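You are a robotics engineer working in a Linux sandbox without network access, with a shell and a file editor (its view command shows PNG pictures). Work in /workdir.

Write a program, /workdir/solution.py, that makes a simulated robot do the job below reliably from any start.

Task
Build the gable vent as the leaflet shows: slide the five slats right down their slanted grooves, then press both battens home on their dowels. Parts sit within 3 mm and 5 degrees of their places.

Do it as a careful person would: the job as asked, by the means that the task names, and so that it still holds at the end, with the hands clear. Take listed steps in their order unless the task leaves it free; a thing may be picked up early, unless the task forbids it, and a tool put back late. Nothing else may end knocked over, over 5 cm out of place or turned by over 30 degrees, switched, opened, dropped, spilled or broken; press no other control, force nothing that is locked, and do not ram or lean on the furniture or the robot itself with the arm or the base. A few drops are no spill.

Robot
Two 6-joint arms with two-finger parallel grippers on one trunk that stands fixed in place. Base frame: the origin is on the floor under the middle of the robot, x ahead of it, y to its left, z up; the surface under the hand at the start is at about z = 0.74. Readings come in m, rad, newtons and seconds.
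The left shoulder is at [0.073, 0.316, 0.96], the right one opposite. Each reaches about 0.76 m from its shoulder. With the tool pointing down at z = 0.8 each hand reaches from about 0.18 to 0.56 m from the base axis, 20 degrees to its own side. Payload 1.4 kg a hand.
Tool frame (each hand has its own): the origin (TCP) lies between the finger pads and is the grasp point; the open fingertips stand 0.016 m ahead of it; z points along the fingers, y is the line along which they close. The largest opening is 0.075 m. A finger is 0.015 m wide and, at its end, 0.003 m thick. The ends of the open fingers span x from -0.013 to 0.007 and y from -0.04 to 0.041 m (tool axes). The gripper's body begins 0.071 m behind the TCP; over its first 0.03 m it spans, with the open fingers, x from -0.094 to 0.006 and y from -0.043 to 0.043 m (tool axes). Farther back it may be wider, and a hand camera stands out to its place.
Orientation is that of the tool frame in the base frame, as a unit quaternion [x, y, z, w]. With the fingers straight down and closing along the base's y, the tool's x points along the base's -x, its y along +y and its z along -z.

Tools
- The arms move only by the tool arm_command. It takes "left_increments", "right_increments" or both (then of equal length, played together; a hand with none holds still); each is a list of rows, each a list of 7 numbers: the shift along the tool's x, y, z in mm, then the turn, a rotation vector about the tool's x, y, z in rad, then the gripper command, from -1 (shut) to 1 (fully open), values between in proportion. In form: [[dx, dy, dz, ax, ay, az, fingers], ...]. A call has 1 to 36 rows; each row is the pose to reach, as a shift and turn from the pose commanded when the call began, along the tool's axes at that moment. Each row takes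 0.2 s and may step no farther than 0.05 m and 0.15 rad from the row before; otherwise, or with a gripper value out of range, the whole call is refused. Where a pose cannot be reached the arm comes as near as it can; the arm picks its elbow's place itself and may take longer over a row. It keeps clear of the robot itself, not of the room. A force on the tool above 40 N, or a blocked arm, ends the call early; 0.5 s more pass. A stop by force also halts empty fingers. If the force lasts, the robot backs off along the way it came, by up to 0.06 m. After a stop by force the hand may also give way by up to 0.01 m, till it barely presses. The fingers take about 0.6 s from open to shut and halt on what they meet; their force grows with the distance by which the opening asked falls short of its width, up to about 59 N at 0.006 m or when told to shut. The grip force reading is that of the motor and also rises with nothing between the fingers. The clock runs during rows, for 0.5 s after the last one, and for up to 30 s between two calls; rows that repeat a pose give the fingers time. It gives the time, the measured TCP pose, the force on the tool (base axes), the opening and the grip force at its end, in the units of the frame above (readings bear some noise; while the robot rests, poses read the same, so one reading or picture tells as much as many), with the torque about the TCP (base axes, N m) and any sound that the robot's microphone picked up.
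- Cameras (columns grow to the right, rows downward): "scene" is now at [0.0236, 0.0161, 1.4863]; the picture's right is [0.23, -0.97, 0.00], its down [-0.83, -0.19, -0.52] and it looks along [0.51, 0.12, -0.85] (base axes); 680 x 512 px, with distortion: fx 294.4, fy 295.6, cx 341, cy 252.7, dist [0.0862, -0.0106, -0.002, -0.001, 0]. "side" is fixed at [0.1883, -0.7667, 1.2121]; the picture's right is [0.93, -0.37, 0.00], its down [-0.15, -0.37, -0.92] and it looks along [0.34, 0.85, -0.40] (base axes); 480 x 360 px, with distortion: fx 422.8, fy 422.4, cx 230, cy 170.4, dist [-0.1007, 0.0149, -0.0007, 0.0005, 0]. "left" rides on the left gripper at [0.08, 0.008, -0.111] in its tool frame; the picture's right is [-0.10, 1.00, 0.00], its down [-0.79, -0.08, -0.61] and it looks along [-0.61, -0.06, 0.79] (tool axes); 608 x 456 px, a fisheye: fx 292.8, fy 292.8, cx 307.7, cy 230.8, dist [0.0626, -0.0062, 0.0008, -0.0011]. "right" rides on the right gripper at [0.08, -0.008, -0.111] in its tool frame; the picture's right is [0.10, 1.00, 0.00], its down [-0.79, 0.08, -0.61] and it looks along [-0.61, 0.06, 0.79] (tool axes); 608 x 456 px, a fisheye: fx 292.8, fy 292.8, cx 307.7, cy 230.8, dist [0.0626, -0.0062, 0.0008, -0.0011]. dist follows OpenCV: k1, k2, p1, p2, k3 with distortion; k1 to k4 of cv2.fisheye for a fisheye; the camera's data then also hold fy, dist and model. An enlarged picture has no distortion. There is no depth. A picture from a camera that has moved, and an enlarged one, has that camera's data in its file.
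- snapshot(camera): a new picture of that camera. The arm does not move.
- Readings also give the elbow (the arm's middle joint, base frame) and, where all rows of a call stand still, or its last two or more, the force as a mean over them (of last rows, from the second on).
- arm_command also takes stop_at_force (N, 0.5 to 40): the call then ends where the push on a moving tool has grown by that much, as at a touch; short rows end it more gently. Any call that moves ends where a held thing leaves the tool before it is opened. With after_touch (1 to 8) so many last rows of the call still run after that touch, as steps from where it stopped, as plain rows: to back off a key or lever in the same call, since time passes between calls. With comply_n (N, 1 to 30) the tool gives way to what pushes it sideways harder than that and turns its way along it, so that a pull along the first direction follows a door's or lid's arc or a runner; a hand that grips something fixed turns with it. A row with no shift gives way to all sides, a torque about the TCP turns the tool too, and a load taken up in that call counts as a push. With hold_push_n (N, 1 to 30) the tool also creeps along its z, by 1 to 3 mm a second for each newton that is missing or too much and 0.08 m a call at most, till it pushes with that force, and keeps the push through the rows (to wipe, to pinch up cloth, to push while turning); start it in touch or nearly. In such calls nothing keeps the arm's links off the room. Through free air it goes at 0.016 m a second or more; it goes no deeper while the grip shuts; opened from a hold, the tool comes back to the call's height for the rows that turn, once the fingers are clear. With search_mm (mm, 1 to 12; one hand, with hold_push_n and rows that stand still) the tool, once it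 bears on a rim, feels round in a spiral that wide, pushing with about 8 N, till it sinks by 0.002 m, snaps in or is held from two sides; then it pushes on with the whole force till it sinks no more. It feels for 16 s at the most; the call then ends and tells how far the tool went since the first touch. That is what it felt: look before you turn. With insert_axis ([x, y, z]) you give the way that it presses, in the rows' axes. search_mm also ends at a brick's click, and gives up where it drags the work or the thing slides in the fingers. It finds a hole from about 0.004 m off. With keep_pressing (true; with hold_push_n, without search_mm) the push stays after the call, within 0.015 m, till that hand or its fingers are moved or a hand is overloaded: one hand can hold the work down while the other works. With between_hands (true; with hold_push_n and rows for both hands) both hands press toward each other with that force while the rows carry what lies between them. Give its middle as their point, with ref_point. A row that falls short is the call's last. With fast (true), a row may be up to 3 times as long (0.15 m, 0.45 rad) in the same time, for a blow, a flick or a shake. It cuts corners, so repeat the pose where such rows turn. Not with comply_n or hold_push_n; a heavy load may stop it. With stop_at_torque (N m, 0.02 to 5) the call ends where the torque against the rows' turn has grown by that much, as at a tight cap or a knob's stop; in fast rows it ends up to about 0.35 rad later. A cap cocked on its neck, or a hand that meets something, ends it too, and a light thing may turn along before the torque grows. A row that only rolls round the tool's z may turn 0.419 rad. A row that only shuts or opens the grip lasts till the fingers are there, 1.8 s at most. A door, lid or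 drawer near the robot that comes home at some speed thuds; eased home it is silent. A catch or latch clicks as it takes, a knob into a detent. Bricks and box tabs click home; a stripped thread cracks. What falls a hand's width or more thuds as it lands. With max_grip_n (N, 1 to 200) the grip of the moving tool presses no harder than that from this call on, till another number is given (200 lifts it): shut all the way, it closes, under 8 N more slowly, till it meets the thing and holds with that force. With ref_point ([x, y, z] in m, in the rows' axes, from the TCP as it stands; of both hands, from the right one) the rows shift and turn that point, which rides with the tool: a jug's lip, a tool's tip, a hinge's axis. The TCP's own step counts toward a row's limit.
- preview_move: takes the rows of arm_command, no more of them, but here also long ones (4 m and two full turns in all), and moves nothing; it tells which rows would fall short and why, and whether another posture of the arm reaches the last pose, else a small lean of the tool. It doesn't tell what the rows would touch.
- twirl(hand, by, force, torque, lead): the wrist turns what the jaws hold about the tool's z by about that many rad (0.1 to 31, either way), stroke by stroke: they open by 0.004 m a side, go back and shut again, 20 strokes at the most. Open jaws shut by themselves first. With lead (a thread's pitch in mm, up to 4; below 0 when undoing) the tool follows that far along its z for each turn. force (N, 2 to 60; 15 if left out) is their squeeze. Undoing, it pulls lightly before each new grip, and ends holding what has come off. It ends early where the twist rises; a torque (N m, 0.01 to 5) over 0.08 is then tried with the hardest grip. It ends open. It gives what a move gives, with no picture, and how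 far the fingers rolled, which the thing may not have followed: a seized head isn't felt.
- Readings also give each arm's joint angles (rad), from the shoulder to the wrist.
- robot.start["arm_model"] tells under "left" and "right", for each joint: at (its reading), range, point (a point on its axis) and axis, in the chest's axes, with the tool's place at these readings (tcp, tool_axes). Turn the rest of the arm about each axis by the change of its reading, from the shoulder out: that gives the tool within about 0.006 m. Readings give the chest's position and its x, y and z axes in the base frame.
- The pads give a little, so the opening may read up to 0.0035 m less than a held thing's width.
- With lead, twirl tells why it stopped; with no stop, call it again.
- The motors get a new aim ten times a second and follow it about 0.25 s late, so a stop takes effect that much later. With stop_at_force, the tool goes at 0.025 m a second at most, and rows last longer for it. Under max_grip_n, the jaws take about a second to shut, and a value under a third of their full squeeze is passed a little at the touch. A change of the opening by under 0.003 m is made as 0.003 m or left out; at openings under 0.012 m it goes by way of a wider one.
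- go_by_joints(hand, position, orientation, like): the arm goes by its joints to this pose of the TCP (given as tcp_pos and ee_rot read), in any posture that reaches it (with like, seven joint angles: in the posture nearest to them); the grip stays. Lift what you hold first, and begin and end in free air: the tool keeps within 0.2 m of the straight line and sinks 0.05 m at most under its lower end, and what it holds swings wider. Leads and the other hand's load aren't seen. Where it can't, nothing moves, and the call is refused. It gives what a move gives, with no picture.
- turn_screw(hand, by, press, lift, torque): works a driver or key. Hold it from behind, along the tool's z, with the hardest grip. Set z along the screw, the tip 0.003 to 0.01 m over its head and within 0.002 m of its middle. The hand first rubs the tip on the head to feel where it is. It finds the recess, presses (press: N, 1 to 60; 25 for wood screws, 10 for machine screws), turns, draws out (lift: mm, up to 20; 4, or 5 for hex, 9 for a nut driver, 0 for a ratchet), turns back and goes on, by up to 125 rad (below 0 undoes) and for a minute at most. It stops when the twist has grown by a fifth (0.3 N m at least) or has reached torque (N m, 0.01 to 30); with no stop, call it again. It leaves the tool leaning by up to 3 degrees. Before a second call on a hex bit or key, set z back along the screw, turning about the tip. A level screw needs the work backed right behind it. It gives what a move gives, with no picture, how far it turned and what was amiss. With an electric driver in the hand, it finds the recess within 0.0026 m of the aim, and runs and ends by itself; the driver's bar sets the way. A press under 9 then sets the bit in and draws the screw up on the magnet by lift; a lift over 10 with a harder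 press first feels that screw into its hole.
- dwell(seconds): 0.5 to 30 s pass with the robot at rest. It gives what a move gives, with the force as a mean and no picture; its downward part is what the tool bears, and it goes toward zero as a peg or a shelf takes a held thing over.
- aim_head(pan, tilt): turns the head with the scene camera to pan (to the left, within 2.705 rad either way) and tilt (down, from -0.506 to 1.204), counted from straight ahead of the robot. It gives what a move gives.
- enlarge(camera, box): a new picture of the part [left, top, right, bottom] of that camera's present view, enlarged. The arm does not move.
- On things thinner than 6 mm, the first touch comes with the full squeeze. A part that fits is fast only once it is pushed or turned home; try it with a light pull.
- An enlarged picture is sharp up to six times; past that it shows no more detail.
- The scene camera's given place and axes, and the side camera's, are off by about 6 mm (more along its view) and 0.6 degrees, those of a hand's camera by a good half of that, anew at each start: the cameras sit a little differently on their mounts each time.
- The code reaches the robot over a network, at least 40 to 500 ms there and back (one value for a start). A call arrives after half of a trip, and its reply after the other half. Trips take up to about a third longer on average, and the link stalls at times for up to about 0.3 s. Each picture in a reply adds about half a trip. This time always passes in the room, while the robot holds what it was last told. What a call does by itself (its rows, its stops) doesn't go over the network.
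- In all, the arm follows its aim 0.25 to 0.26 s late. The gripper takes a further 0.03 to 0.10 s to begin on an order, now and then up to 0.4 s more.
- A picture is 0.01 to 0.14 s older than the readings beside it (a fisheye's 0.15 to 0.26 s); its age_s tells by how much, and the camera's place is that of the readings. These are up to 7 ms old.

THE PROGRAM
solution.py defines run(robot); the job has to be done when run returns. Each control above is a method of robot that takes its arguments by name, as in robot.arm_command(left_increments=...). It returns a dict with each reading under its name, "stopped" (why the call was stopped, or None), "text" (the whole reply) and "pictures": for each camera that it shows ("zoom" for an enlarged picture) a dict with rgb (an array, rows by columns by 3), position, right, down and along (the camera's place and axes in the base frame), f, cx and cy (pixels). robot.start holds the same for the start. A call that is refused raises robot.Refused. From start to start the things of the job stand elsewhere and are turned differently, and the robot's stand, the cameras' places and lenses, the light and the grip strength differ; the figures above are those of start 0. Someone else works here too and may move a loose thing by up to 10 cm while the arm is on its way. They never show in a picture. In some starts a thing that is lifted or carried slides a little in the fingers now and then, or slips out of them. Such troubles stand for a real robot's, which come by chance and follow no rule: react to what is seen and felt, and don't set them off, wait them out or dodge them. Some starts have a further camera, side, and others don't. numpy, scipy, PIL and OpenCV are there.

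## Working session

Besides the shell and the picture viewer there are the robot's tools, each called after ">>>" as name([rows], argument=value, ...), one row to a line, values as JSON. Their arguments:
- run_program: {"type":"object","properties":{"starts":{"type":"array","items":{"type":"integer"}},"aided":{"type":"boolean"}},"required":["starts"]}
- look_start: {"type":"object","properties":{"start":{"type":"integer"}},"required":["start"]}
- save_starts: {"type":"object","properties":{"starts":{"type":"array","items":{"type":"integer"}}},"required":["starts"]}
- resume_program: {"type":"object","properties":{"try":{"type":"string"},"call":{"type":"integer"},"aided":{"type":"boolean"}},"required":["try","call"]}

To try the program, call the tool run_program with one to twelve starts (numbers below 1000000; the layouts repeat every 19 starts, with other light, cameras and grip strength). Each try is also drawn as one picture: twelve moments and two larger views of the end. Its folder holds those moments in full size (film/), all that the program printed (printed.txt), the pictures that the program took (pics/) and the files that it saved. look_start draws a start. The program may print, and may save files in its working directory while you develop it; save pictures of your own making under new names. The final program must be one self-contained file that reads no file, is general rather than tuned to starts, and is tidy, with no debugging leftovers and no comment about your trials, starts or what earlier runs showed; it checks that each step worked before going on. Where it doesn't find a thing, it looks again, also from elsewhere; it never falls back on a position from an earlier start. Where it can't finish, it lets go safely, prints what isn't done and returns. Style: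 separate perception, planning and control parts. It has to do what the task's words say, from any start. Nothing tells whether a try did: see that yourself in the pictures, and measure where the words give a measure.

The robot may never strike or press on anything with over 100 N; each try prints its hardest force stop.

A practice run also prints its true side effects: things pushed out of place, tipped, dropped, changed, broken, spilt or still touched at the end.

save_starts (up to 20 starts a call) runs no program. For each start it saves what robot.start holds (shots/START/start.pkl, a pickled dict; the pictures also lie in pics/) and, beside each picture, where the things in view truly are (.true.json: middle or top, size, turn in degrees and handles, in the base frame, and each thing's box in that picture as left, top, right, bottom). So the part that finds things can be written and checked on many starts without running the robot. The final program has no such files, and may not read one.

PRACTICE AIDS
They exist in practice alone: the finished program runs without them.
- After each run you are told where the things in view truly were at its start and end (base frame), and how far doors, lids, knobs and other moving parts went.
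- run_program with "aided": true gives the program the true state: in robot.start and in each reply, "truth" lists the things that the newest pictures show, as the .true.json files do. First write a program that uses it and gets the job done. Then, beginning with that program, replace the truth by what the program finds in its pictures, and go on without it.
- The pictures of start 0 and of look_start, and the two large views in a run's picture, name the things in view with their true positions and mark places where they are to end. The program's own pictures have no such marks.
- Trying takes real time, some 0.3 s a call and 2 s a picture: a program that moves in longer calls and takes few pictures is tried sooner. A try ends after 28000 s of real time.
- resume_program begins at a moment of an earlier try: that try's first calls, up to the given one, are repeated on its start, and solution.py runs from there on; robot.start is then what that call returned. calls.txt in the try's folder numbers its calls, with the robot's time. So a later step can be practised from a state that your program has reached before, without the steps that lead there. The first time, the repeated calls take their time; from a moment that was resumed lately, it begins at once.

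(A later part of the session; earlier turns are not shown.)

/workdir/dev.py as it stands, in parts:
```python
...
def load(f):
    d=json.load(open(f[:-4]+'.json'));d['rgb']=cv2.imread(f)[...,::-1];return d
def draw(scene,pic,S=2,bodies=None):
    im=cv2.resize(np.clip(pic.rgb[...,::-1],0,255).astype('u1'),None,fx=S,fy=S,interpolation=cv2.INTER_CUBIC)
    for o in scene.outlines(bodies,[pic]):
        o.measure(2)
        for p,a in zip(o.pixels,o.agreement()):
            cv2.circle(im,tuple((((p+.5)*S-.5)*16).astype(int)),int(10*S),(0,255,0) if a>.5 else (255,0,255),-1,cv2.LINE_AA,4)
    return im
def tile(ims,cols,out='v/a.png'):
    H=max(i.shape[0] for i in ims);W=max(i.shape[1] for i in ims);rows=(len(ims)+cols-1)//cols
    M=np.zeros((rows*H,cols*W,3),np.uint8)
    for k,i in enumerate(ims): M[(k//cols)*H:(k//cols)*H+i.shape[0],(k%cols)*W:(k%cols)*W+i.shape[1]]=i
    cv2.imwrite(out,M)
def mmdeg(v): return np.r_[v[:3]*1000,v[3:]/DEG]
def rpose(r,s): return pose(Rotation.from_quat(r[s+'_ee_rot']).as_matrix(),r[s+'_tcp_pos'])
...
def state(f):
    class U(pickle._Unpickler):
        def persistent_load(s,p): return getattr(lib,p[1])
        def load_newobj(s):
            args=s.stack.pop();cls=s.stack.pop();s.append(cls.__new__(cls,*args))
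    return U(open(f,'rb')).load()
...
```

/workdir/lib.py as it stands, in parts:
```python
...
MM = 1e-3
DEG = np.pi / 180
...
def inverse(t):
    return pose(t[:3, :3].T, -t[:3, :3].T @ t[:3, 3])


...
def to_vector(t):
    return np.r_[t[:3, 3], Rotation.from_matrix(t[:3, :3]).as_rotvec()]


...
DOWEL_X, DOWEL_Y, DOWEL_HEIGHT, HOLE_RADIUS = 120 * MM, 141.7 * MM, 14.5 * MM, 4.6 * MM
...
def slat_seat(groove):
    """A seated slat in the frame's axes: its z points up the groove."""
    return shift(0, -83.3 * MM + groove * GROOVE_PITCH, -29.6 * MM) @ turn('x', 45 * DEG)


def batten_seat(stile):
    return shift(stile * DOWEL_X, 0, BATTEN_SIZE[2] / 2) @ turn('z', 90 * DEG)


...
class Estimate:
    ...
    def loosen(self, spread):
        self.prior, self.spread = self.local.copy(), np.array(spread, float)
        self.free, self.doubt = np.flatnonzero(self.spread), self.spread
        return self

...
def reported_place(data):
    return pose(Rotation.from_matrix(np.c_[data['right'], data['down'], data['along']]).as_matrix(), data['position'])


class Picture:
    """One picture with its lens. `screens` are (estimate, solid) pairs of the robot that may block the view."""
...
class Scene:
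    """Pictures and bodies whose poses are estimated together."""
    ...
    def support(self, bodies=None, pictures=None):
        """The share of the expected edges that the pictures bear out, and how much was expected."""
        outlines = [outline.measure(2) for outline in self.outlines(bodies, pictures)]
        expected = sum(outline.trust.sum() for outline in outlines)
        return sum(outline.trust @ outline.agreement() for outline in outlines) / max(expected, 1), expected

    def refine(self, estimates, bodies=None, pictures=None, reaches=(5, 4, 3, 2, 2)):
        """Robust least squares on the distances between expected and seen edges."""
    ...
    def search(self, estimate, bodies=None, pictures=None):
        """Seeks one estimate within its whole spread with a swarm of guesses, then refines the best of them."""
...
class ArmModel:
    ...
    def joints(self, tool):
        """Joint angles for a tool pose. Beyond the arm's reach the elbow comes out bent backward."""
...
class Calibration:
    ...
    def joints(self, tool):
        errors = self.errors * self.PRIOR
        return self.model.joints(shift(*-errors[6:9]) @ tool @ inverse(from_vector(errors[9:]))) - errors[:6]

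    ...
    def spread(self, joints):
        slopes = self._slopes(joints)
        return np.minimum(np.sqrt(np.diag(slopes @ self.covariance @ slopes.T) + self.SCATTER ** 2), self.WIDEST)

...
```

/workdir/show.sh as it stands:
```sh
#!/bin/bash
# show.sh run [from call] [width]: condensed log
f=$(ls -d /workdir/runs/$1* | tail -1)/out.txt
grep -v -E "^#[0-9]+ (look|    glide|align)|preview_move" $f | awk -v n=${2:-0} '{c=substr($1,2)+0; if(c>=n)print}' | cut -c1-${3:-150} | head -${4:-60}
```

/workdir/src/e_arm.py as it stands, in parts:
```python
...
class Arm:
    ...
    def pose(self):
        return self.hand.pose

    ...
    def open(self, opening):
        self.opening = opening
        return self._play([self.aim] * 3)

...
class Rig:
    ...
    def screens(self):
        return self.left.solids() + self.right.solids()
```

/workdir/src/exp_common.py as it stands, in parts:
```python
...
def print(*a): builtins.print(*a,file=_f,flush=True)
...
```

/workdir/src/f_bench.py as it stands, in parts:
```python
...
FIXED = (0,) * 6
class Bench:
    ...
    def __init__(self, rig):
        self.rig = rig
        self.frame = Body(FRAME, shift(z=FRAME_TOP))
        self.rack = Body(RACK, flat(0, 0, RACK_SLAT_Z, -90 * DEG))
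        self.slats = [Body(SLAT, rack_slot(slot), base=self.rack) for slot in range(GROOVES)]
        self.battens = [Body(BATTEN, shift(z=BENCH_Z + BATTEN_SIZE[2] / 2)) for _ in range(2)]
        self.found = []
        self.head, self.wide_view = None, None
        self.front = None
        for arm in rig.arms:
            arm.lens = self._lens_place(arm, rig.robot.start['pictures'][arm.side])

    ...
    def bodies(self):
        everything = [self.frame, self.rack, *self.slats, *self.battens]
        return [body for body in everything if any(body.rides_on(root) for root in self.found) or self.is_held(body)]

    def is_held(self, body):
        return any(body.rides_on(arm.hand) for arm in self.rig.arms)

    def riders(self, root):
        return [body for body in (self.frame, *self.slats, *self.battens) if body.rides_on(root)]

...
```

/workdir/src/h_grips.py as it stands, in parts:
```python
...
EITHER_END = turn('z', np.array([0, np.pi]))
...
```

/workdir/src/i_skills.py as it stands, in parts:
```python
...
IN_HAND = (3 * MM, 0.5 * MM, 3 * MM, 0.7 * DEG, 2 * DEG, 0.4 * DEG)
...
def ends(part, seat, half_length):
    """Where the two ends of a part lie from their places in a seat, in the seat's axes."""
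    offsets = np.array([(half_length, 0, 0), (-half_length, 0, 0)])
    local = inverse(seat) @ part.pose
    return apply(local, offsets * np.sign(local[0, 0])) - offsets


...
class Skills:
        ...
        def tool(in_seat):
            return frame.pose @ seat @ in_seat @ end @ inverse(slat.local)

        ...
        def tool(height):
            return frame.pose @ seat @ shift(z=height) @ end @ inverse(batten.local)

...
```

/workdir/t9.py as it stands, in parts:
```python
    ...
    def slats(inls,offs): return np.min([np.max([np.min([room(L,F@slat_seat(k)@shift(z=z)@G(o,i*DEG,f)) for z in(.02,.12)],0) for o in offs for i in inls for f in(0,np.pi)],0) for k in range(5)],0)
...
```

View /workdir/v/a.png

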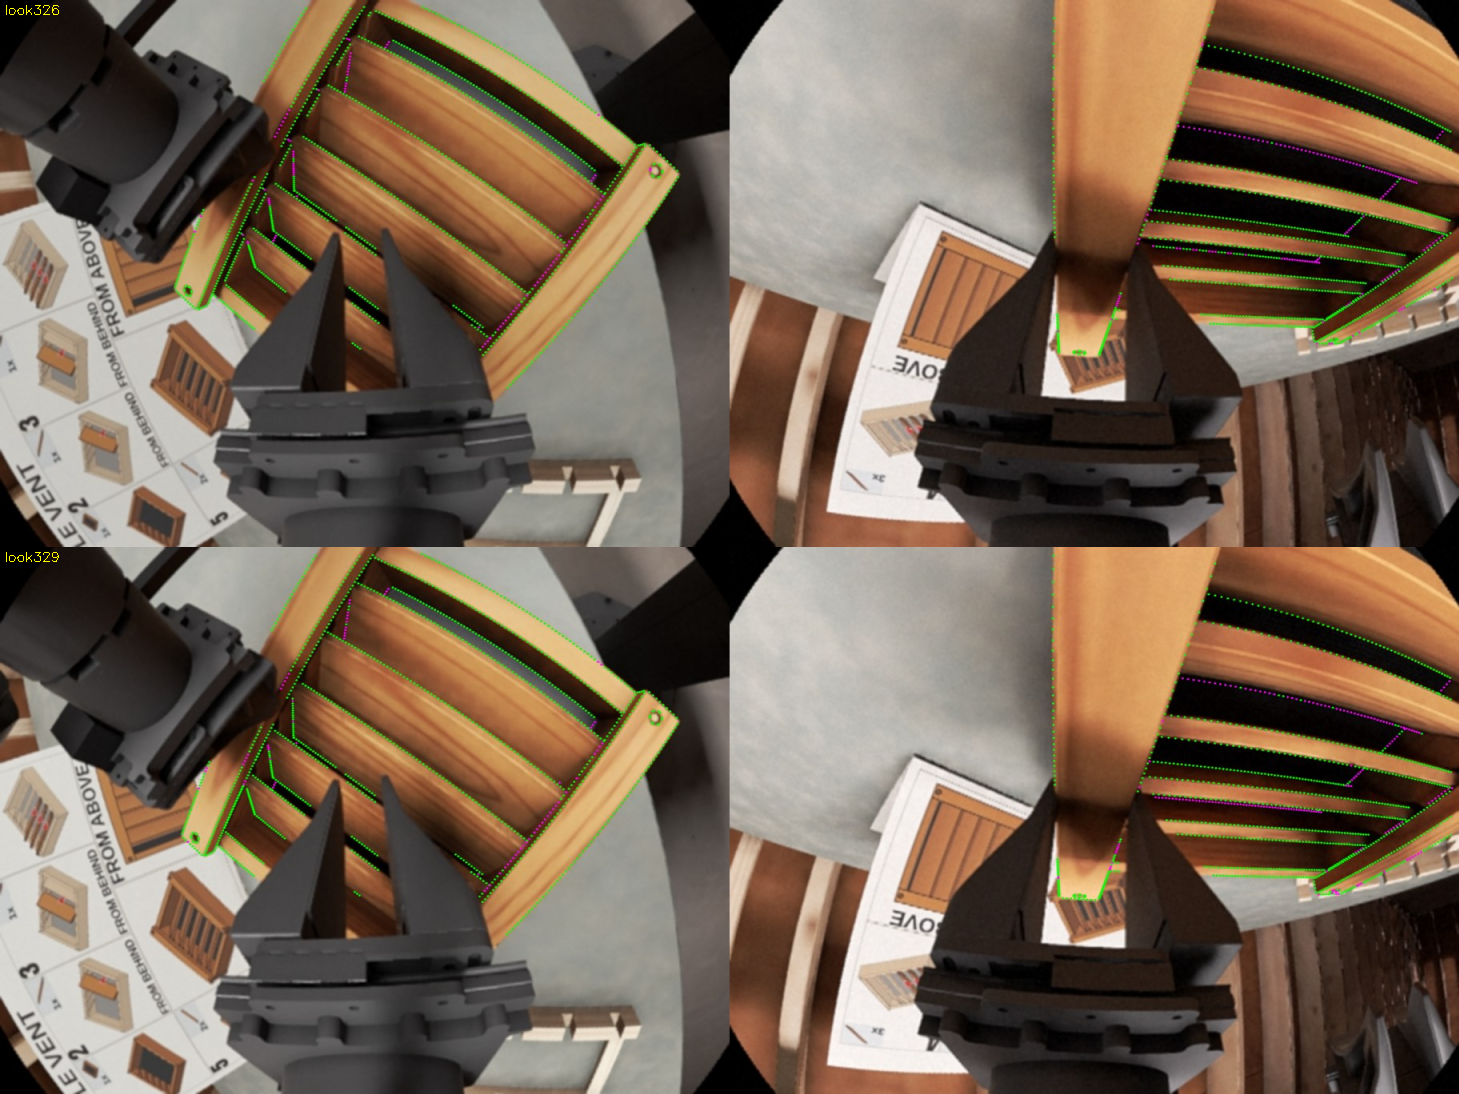

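```bash
cd /workdir && cat dev.py; ls runs/020_start3/*.pkl; ls runs/020_start3/pics | awk 'NR>95' | head -40 | tr '\n' ' '; sed -n '325,331p' runs/020_start3/calls.txt | cut -c1-120
```

```text
import os,json,pickle,glob,time
os.environ['OMP_NUM_THREADS']='1';os.environ['OPENBLAS_NUM_THREADS']='1'
_src=''.join(open(f).read() for f in sorted(glob.glob('/workdir/src/[a-z]_*.py')))
open('/workdir/lib.py','w').write(_src)
from lib import *
np.set_printoptions(precision=2,suppress=True,linewidth=200)
def truth(s):
    T={}
    for f in glob.glob(f'shots/{s}/pics/*.true.json'):
        for t in json.load(open(f))['things']: T[(t['name'],tuple(t['centre']))]=t
    return [t for k,t in sorted(T.items())]
def tp(t): return flat(*t['centre'],t['yaw']*DEG)
def load(f):
    d=json.load(open(f[:-4]+'.json'));d['rgb']=cv2.imread(f)[...,::-1];return d
def draw(scene,pic,S=2,bodies=None):
    im=cv2.resize(np.clip(pic.rgb[...,::-1],0,255).astype('u1'),None,fx=S,fy=S,interpolation=cv2.INTER_CUBIC)
    for o in scene.outlines(bodies,[pic]):
        o.measure(2)
        for p,a in zip(o.pixels,o.agreement()):
            cv2.circle(im,tuple((((p+.5)*S-.5)*16).astype(int)),int(10*S),(0,255,0) if a>.5 else (255,0,255),-1,cv2.LINE_AA,4)
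    return im
def tile(ims,cols,out='v/a.png'):
    H=max(i.shape[0] for i in ims);W=max(i.shape[1] for i in ims);rows=(len(ims)+cols-1)//cols
    M=np.zeros((rows*H,cols*W,3),np.uint8)
    for k,i in enumerate(ims): M[(k//cols)*H:(k//cols)*H+i.shape[0],(k%cols)*W:(k%cols)*W+i.shape[1]]=i
    cv2.imwrite(out,M)
def mmdeg(v): return np.r_[v[:3]*1000,v[3:]/DEG]
def rpose(r,s): return pose(Rotation.from_quat(r[s+'_ee_rot']).as_matrix(),r[s+'_tcp_pos'])
import lib
lib.note=lambda *a:None;lib.truths=lambda *a:None;lib.watch=lambda *a:None
def state(f):
    class U(pickle._Unpickler):
        def persistent_load(s,p): return getattr(lib,p[1])
        def load_newobj(s):
            args=s.stack.pop();cls=s.stack.pop();s.append(cls.__new__(cls,*args))
    return U(open(f,'rb')).load()
def f(a): return '(%.0f,%.0f,%.0f|%.0f)'%(*(a[:3,3]*1000),yaw_of(a)/DEG)
runs/020_start3/state330.pkl
runs/020_start3/state353.pkl
runs/020_start3/state379.pkl
runs/020_start3/state402.pkl
187_left.png 188_right.json 188_right.png 193_left.json 193_left.png 194_right.json 194_right.png 200_left.json 200_left.png 201_right.json 201_right.png 203_left.json 203_left.png 204_right.json 204_right.png 209_left.json 209_left.png 210_right.json 210_right.png 214_left.json 214_left.png 216_left.json 216_left.png 228_left.json 228_left.png 229_right.json 229_right.png 235_left.json 235_left.png 236_right.json 236_right.png 241_left.json 241_left.png 242_right.json 242_right.png 244_left.json 244_left.png 245_right.json 245_right.png 250_left.json 325 583.6 s snapshot
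326 584.0 s snapshot
327 589.3 s arm_command
328 589.5 s snapshot
329 589.8 s snapshot
330 594.0 s arm_command
331 595.4 s arm_command
```

```bash
cd /workdir && ls runs/020_start3/pics | grep png | sort -n | tail -42 | tr '\n' ' '; cat > t16.py <<'EOF'
from dev import *
import sys
J=state('runs/020_start3/state330.pkl');B=J.bench;R=J.rig
print([ (mmdeg(to_vector(inverse(slat_seat(4-i))@s.local))) for i,s in enumerate(B.slats[::-1])])
for b in B.battens: print(mmdeg(to_vector(b.local)))
for a in R.arms: print(a.side, mmdeg(to_vector(a.lens.local)))
EOF
python3 t16.py
```

```text
329_left.png 330_right.png 332_left.png 333_right.png 340_left.png 341_right.png 344_right.png 346_right.png 357_left.png 358_right.png 363_left.png 364_right.png 369_left.png 370_right.png 372_left.png 373_right.png 381_left.png 382_right.png 387_left.png 388_right.png 393_left.png 394_right.png 396_left.png 397_right.png 405_left.png 406_right.png 410_left.png 411_right.png 416_left.png 417_right.png 420_left.png 421_right.png 423_left.png 424_right.png 432_left.png 433_right.png 438_left.png 439_right.png 444_left.png 445_right.png 447_left.png 448_right.png [array([-0.  ,  0.32,  0.9 ,  0.49,  0.07, -0.06]), array([-0.  ,  0.14,  1.16, -0.25,  0.29, -0.15]), array([ 0.43,  0.58,  2.1 , -0.81,  0.29, -0.41]), array([-0.  ,  1.81,  1.86,  1.56,  0.21, -0.17]), array([ 0.  ,  0.58,  1.38, -0.72,  0.15, -0.2 ])]
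[   4.44    0.08   13.07    0.04 -154.52   -0.65]
[-120.95    0.5    10.19   -0.18    0.42   89.86]
left [  79.97   10.72 -113.65  -28.54  -31.09   91.85]
right [  81.45   -6.19 -112.1   -30.64  -27.49   81.02]
```

```bash
cd /workdir && cat > t16.py <<'EOF'
from dev import *
import sys,copy
def setup(nl,nr,nominal=False):
    J=state('runs/020_start3/state330.pkl');B=J.bench;R=J.rig
    pics=[]
    if nominal:
        B.battens[1].local=batten_seat(-1)
        for i,s in enumerate(B.slats[::-1]): s.local=slat_seat(4-i)@EITHER_END[int(s.local[0,0]<0)]
    for a,n in ((R.left,nl),(R.right,nr)):
        d=load(f'runs/020_start3/pics/{n}_{a.side}.png')
        rep=reported_place(d)
        nomin=state_lens[a.side]
        a.reading=rep@inverse(nomin);a.joints=a.model.joints(a.reading);a.hand.local=a.calibration.tool(a.joints)@a.correction
        a.hand.loosen(a.calibration.spread(a.joints))
        pics.append((d,a))
    pics=[Picture(d,a.lens,R.screens()) for d,a in pics]
    return J,B,R,pics
st=pickle.load(open('shots/3/start.pkl','rb'))
state_lens={s:inverse(rpose(st,s))@reported_place(st['pictures'][s]) for s in('left','right')}
for nl,nr in ((372,373),(396,397)):
  for nominal in (False,True):
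    for use in ((0,1),(0,),(1,)):
        J,B,R,pics=setup(nl,nr,nominal)
        bat=R.right.load
        sc=Scene([pics[i] for i in use],B.bodies())
        rest=[b for b in sc.bodies if not B.is_held(b)]
        for i in use: sc.search(R.arms[i].hand,rest,[pics[i]])
        bat.loosen(IN_HAND);B.frame.loosen(FIXED)
        est=[R.arms[i].hand for i in use]+[bat]+([R.right.hand] if use==(0,) else [])
        sc.refine(est,B.riders(B.frame)+[bat]);sc.refine(est,B.riders(B.frame)+[bat])
        print(nl,nominal,use,(ends(bat,B.frame.pose@batten_seat(1),DOWEL_Y)/MM).ravel(),[ '%.2f'%sc.support(B.riders(B.frame),[p])[0] for p in sc.pictures],R.right.hand.doubt[:3]*1000,R.right.hand.doubt[3:]/DEG)
        if nl==372 and nominal and use==(0,1): tile([draw(sc,p,2) for p in sc.pictures],1)
EOF
python3 t16.py
```

```text
372 False (0, 1) [ 0.55  1.43  9.36  0.57  3.34 12.22] ['0.89', '0.76'] [0.13 0.32 0.32] [0.1  0.07 0.06]
372 False (0,) [ 0.95  0.8   8.73  0.96  2.08 10.09] ['0.88'] [1.3  0.91 1.28] [0.23 0.24 0.22]
372 False (1,) [ 1.13  0.08  9.39  1.16  1.59 12.63] ['0.77'] [0.15 0.68 0.33] [0.12 0.08 0.07]
372 True (0, 1) [0.69 0.58 9.38 0.7  1.37 9.95] ['0.83', '0.89'] [0.12 0.32 0.31] [0.09 0.06 0.05]
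372 True (0,) [ 1.4   0.67  8.02  1.41  1.61 10.27] ['0.84'] [1.3  0.91 1.28] [0.23 0.24 0.22]
372 True (1,) [ 1.76 -0.39  9.81  1.77  0.9   9.94] ['0.89'] [0.14 0.69 0.32] [0.12 0.07 0.06]
396 False (0, 1) [ 0.75  1.23  8.92  0.86 -0.17 16.79] ['0.86', '0.76'] [0.13 0.3  0.33] [0.09 0.07 0.06]
396 False (0,) [ 2.15  0.5   7.07  2.25 -1.26 14.55] ['0.86'] [1.3  0.9  1.29] [0.23 0.24 0.22]
396 False (1,) [ 0.78  0.01  9.17  0.9  -1.67 17.08] ['0.77'] [0.15 0.71 0.34] [0.13 0.08 0.07]
396 True (0, 1) [ 1.23 -0.28  8.76  1.3  -3.02 14.62] ['0.83', '0.90'] [0.13 0.31 0.32] [0.09 0.06 0.05]
396 True (0,) [ 1.97 -0.41  7.45  2.1  -2.22 15.91] ['0.84'] [1.3  0.91 1.29] [0.23 0.24 0.22]
396 True (1,) [ 1.46 -0.58  9.43  1.51 -2.53 14.42] ['0.90'] [0.14 0.71 0.33] [0.12 0.07 0.06]
```

View /workdir/v/a.png

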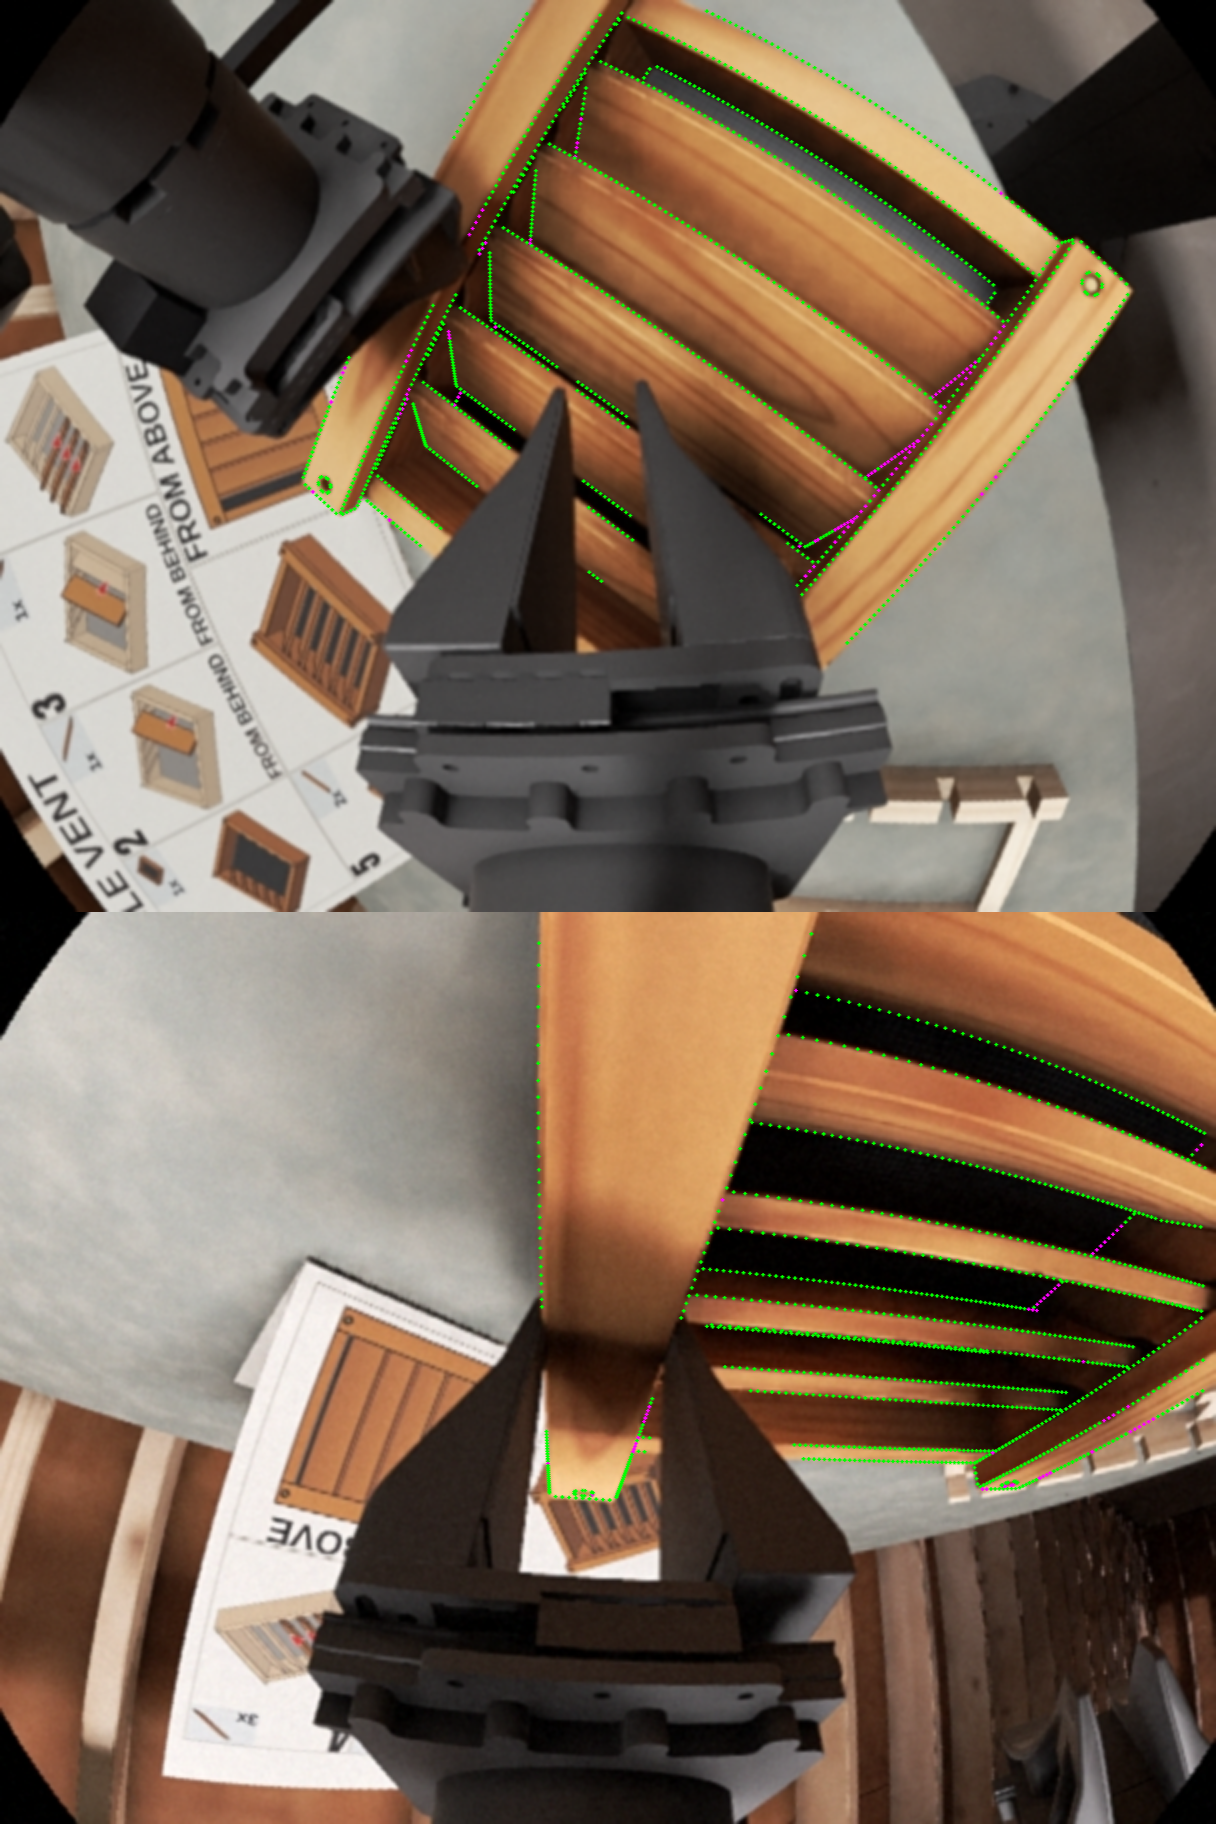

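```bash
cd /workdir && grep -h "truth seat" runs/01[7-9]*/out.txt runs/020*/out.txt | sed 's/.*\[//;s/\].*//' | python3 -c "
import sys,numpy as np
a=np.array([[float(x) for x in l.split()] for l in sys.stdin]);a=a[np.abs(a).max(1)<5];print(len(a),a.mean(0),a.std(0))"; grep -h "seated" runs/01[7-9]*/out.txt runs/020*/out.txt | cut -d' ' -f3- | tr '\n' ';'; echo; ./show.sh 020_start14 0 150 30; ./show.sh 020_start7 0 150 50 | tail -25
```

```text
12 [-0.49166667 -0.34166667  0.51666667] [0.82407355 0.21392496 0.21147629]
4 [ 0.4  1.5];3 [ 0.3  2. ];4 [ 0.4 -0.2];3 [ 0.1  0. ];2 [ 0.3 -0.3];1 [ 0.3 -0. ];0 [ 0.5  0.1];4 [ 0.7  1. ];3 [ 0.6  1.7];2 [ 1.5  2.7];1 [ 1.4  2.3];0 [ 1.1  1.7];
#8 find frame@(516,92,804|-87.7) 0.845 [0.77 0.84 0.47 0.41 0.33 0.32 0.47 0.47 0.31 0.31]
#8 find rack@(415,375,787|-74.7) 0.706 [0.55 0.56 0.71 0.44 0.51]
#8 find batten0@(555,-119,748|-5.1) 0.753 [0.71 0.75 0.48 0.21 0.18]
#8 find batten1@(492,-301,748|11.4) 0.713 [0.71 0.21 0.18 0.35 0.17]
#8 front 0.284 [frame@(514,92,804|-87.6) rack@(414,374,787|-74.6) batten0@(555,-119,748|-5.1) batten1@(492,-301,748|11.4)]
#8    truth vent frame [0.512, 0.085, 0.779] -88 0
#8    truth cedar batten [0.553, -0.124, 0.748] 85 0
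#8    truth cedar batten [0.49, -0.307, 0.748] 101 0
#8    truth slat rack [0.467, 0.382, 0.757] -75 0
#11 find frame@(513,92,804|-87.6) 0.923 [0.83 0.92 0.65 0.68 0.32 0.33 0.43 0.53 0.37 0.33]
#14 find rack@(467,388,787|-74.6) 0.916 [0.92 0.53 0.53 0.75 0.56]
#17 find frame@(513,92,804|-87.6) 0.935 [0.82 0.93 0.66 0.67 0.42 0.5 0.44 0.45 0.35 0.38]
#20 find batten0@(555,-118,748|-4.8) 0.78 [0.78 0.78 0.51 0.65 0.51]
#20 frame move 1.45 1.45 None
#33 find rack@(425,375,787|-74.8) 0.8 [0.8 0.64 0.8 0.65 0.54]
#33 rack -0.05 -0.044 rack@(425,375,787|-74.8)
#33    truth slat rack [0.424, 0.37, 0.757] -75 0
#33 take slat 0.0121 [   0.    0.   31. -180.    0.    0.]
#37 find rack@(422,376,787|-74.6) 0.714 [0.71 0.71 0.49 0.59 0.6]
#37 SETBACK a thing is not where it was
#37 take slat 0 [   0.    0.   31. -180.    0.    0.]
#40 find rack@(422,376,787|-74.9) 0.716 [0.72 0.72 0.59 0.48 0.47]
#40 SETBACK a thing is not where it was
#40 take slat 0 [   0.    0.   31. -180.    0.    0.]
#43 find rack@(421,374,787|-75.1) 0.715 [0.72 0.62 0.49 0.59 0.46]
#43 SETBACK a thing is not where it was
#43 take slat 0 [   0.    0.   31. -180.    0.    0.]
#46 find rack@(421,376,787|-74.8) 0.715 [0.72 0.72 0.49 0.59 0.47]
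#46 SETBACK a thing is not where it was
#8 find frame@(520,121,804|-96.3) 0.961 [0.89 0.96 0.5 0.5 0.48 0.5 0.63 0.59 0.45 0.45]
#8 find rack@(522,454,787|-68.8) 0.954 [0.95 0.56 0.77 0.54 0.56]
#8 find batten0@(501,-282,748|26.4) 0.96 [0.96 0.92 0.59 0.56 0.59]
#8 find batten1@(527,-112,748|-4.0) 0.922 [0.92 0.59 0.56 0.54 0.49]
#8 front 0.28 [frame@(521,121,804|-96.3) rack@(522,455,787|-68.7) batten0@(501,-282,748|26.4) batten1@(527,-112,748|-4.0)]
#8    truth vent frame [0.522, 0.113, 0.779] -96 0
#8    truth cedar batten [0.528, -0.12, 0.748] -94 0
#8    truth cedar batten [0.502, -0.29, 0.748] 116 0
#8    truth slat rack [0.525, 0.447, 0.757] -69 0
#11 find frame@(521,121,804|-96.3) 0.954 [0.83 0.95 0.51 0.57 0.46 0.52 0.69 0.72 0.44 0.42]
#14 find rack@(522,454,787|-68.6) 0.902 [0.9 0.59 0.57 0.72 0.61]
#18 find frame@(521,121,804|-96.3) 0.958 [0.87 0.96 0.4 0.41 0.5 0.52 0.4 0.49 0.62 0.6]
#21 find batten0@(501,-283,748|26.4) 0.887 [0.89 0.65 0.6 0.63 0.62]
#21 frame move 2.34 2 [left (0,-143,-16|180.0) (500,80,844|-100.0)]
#48 SETBACK the left arm finds no free way
#48 frame move 2.34 2 [left (0,-143,-16|180.0) (500,80,844|-100.0)]
#74 SETBACK the left arm finds no free way
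#74 frame move 2.34 2 [left (0,-143,-16|180.0) (500,80,844|-100.0)]
#100 SETBACK the left arm finds no free way
#100 frame move 2.34 2 [left (0,-143,-16|180.0) (500,80,844|-100.0)]
#126 SETBACK the left arm finds no free way
```

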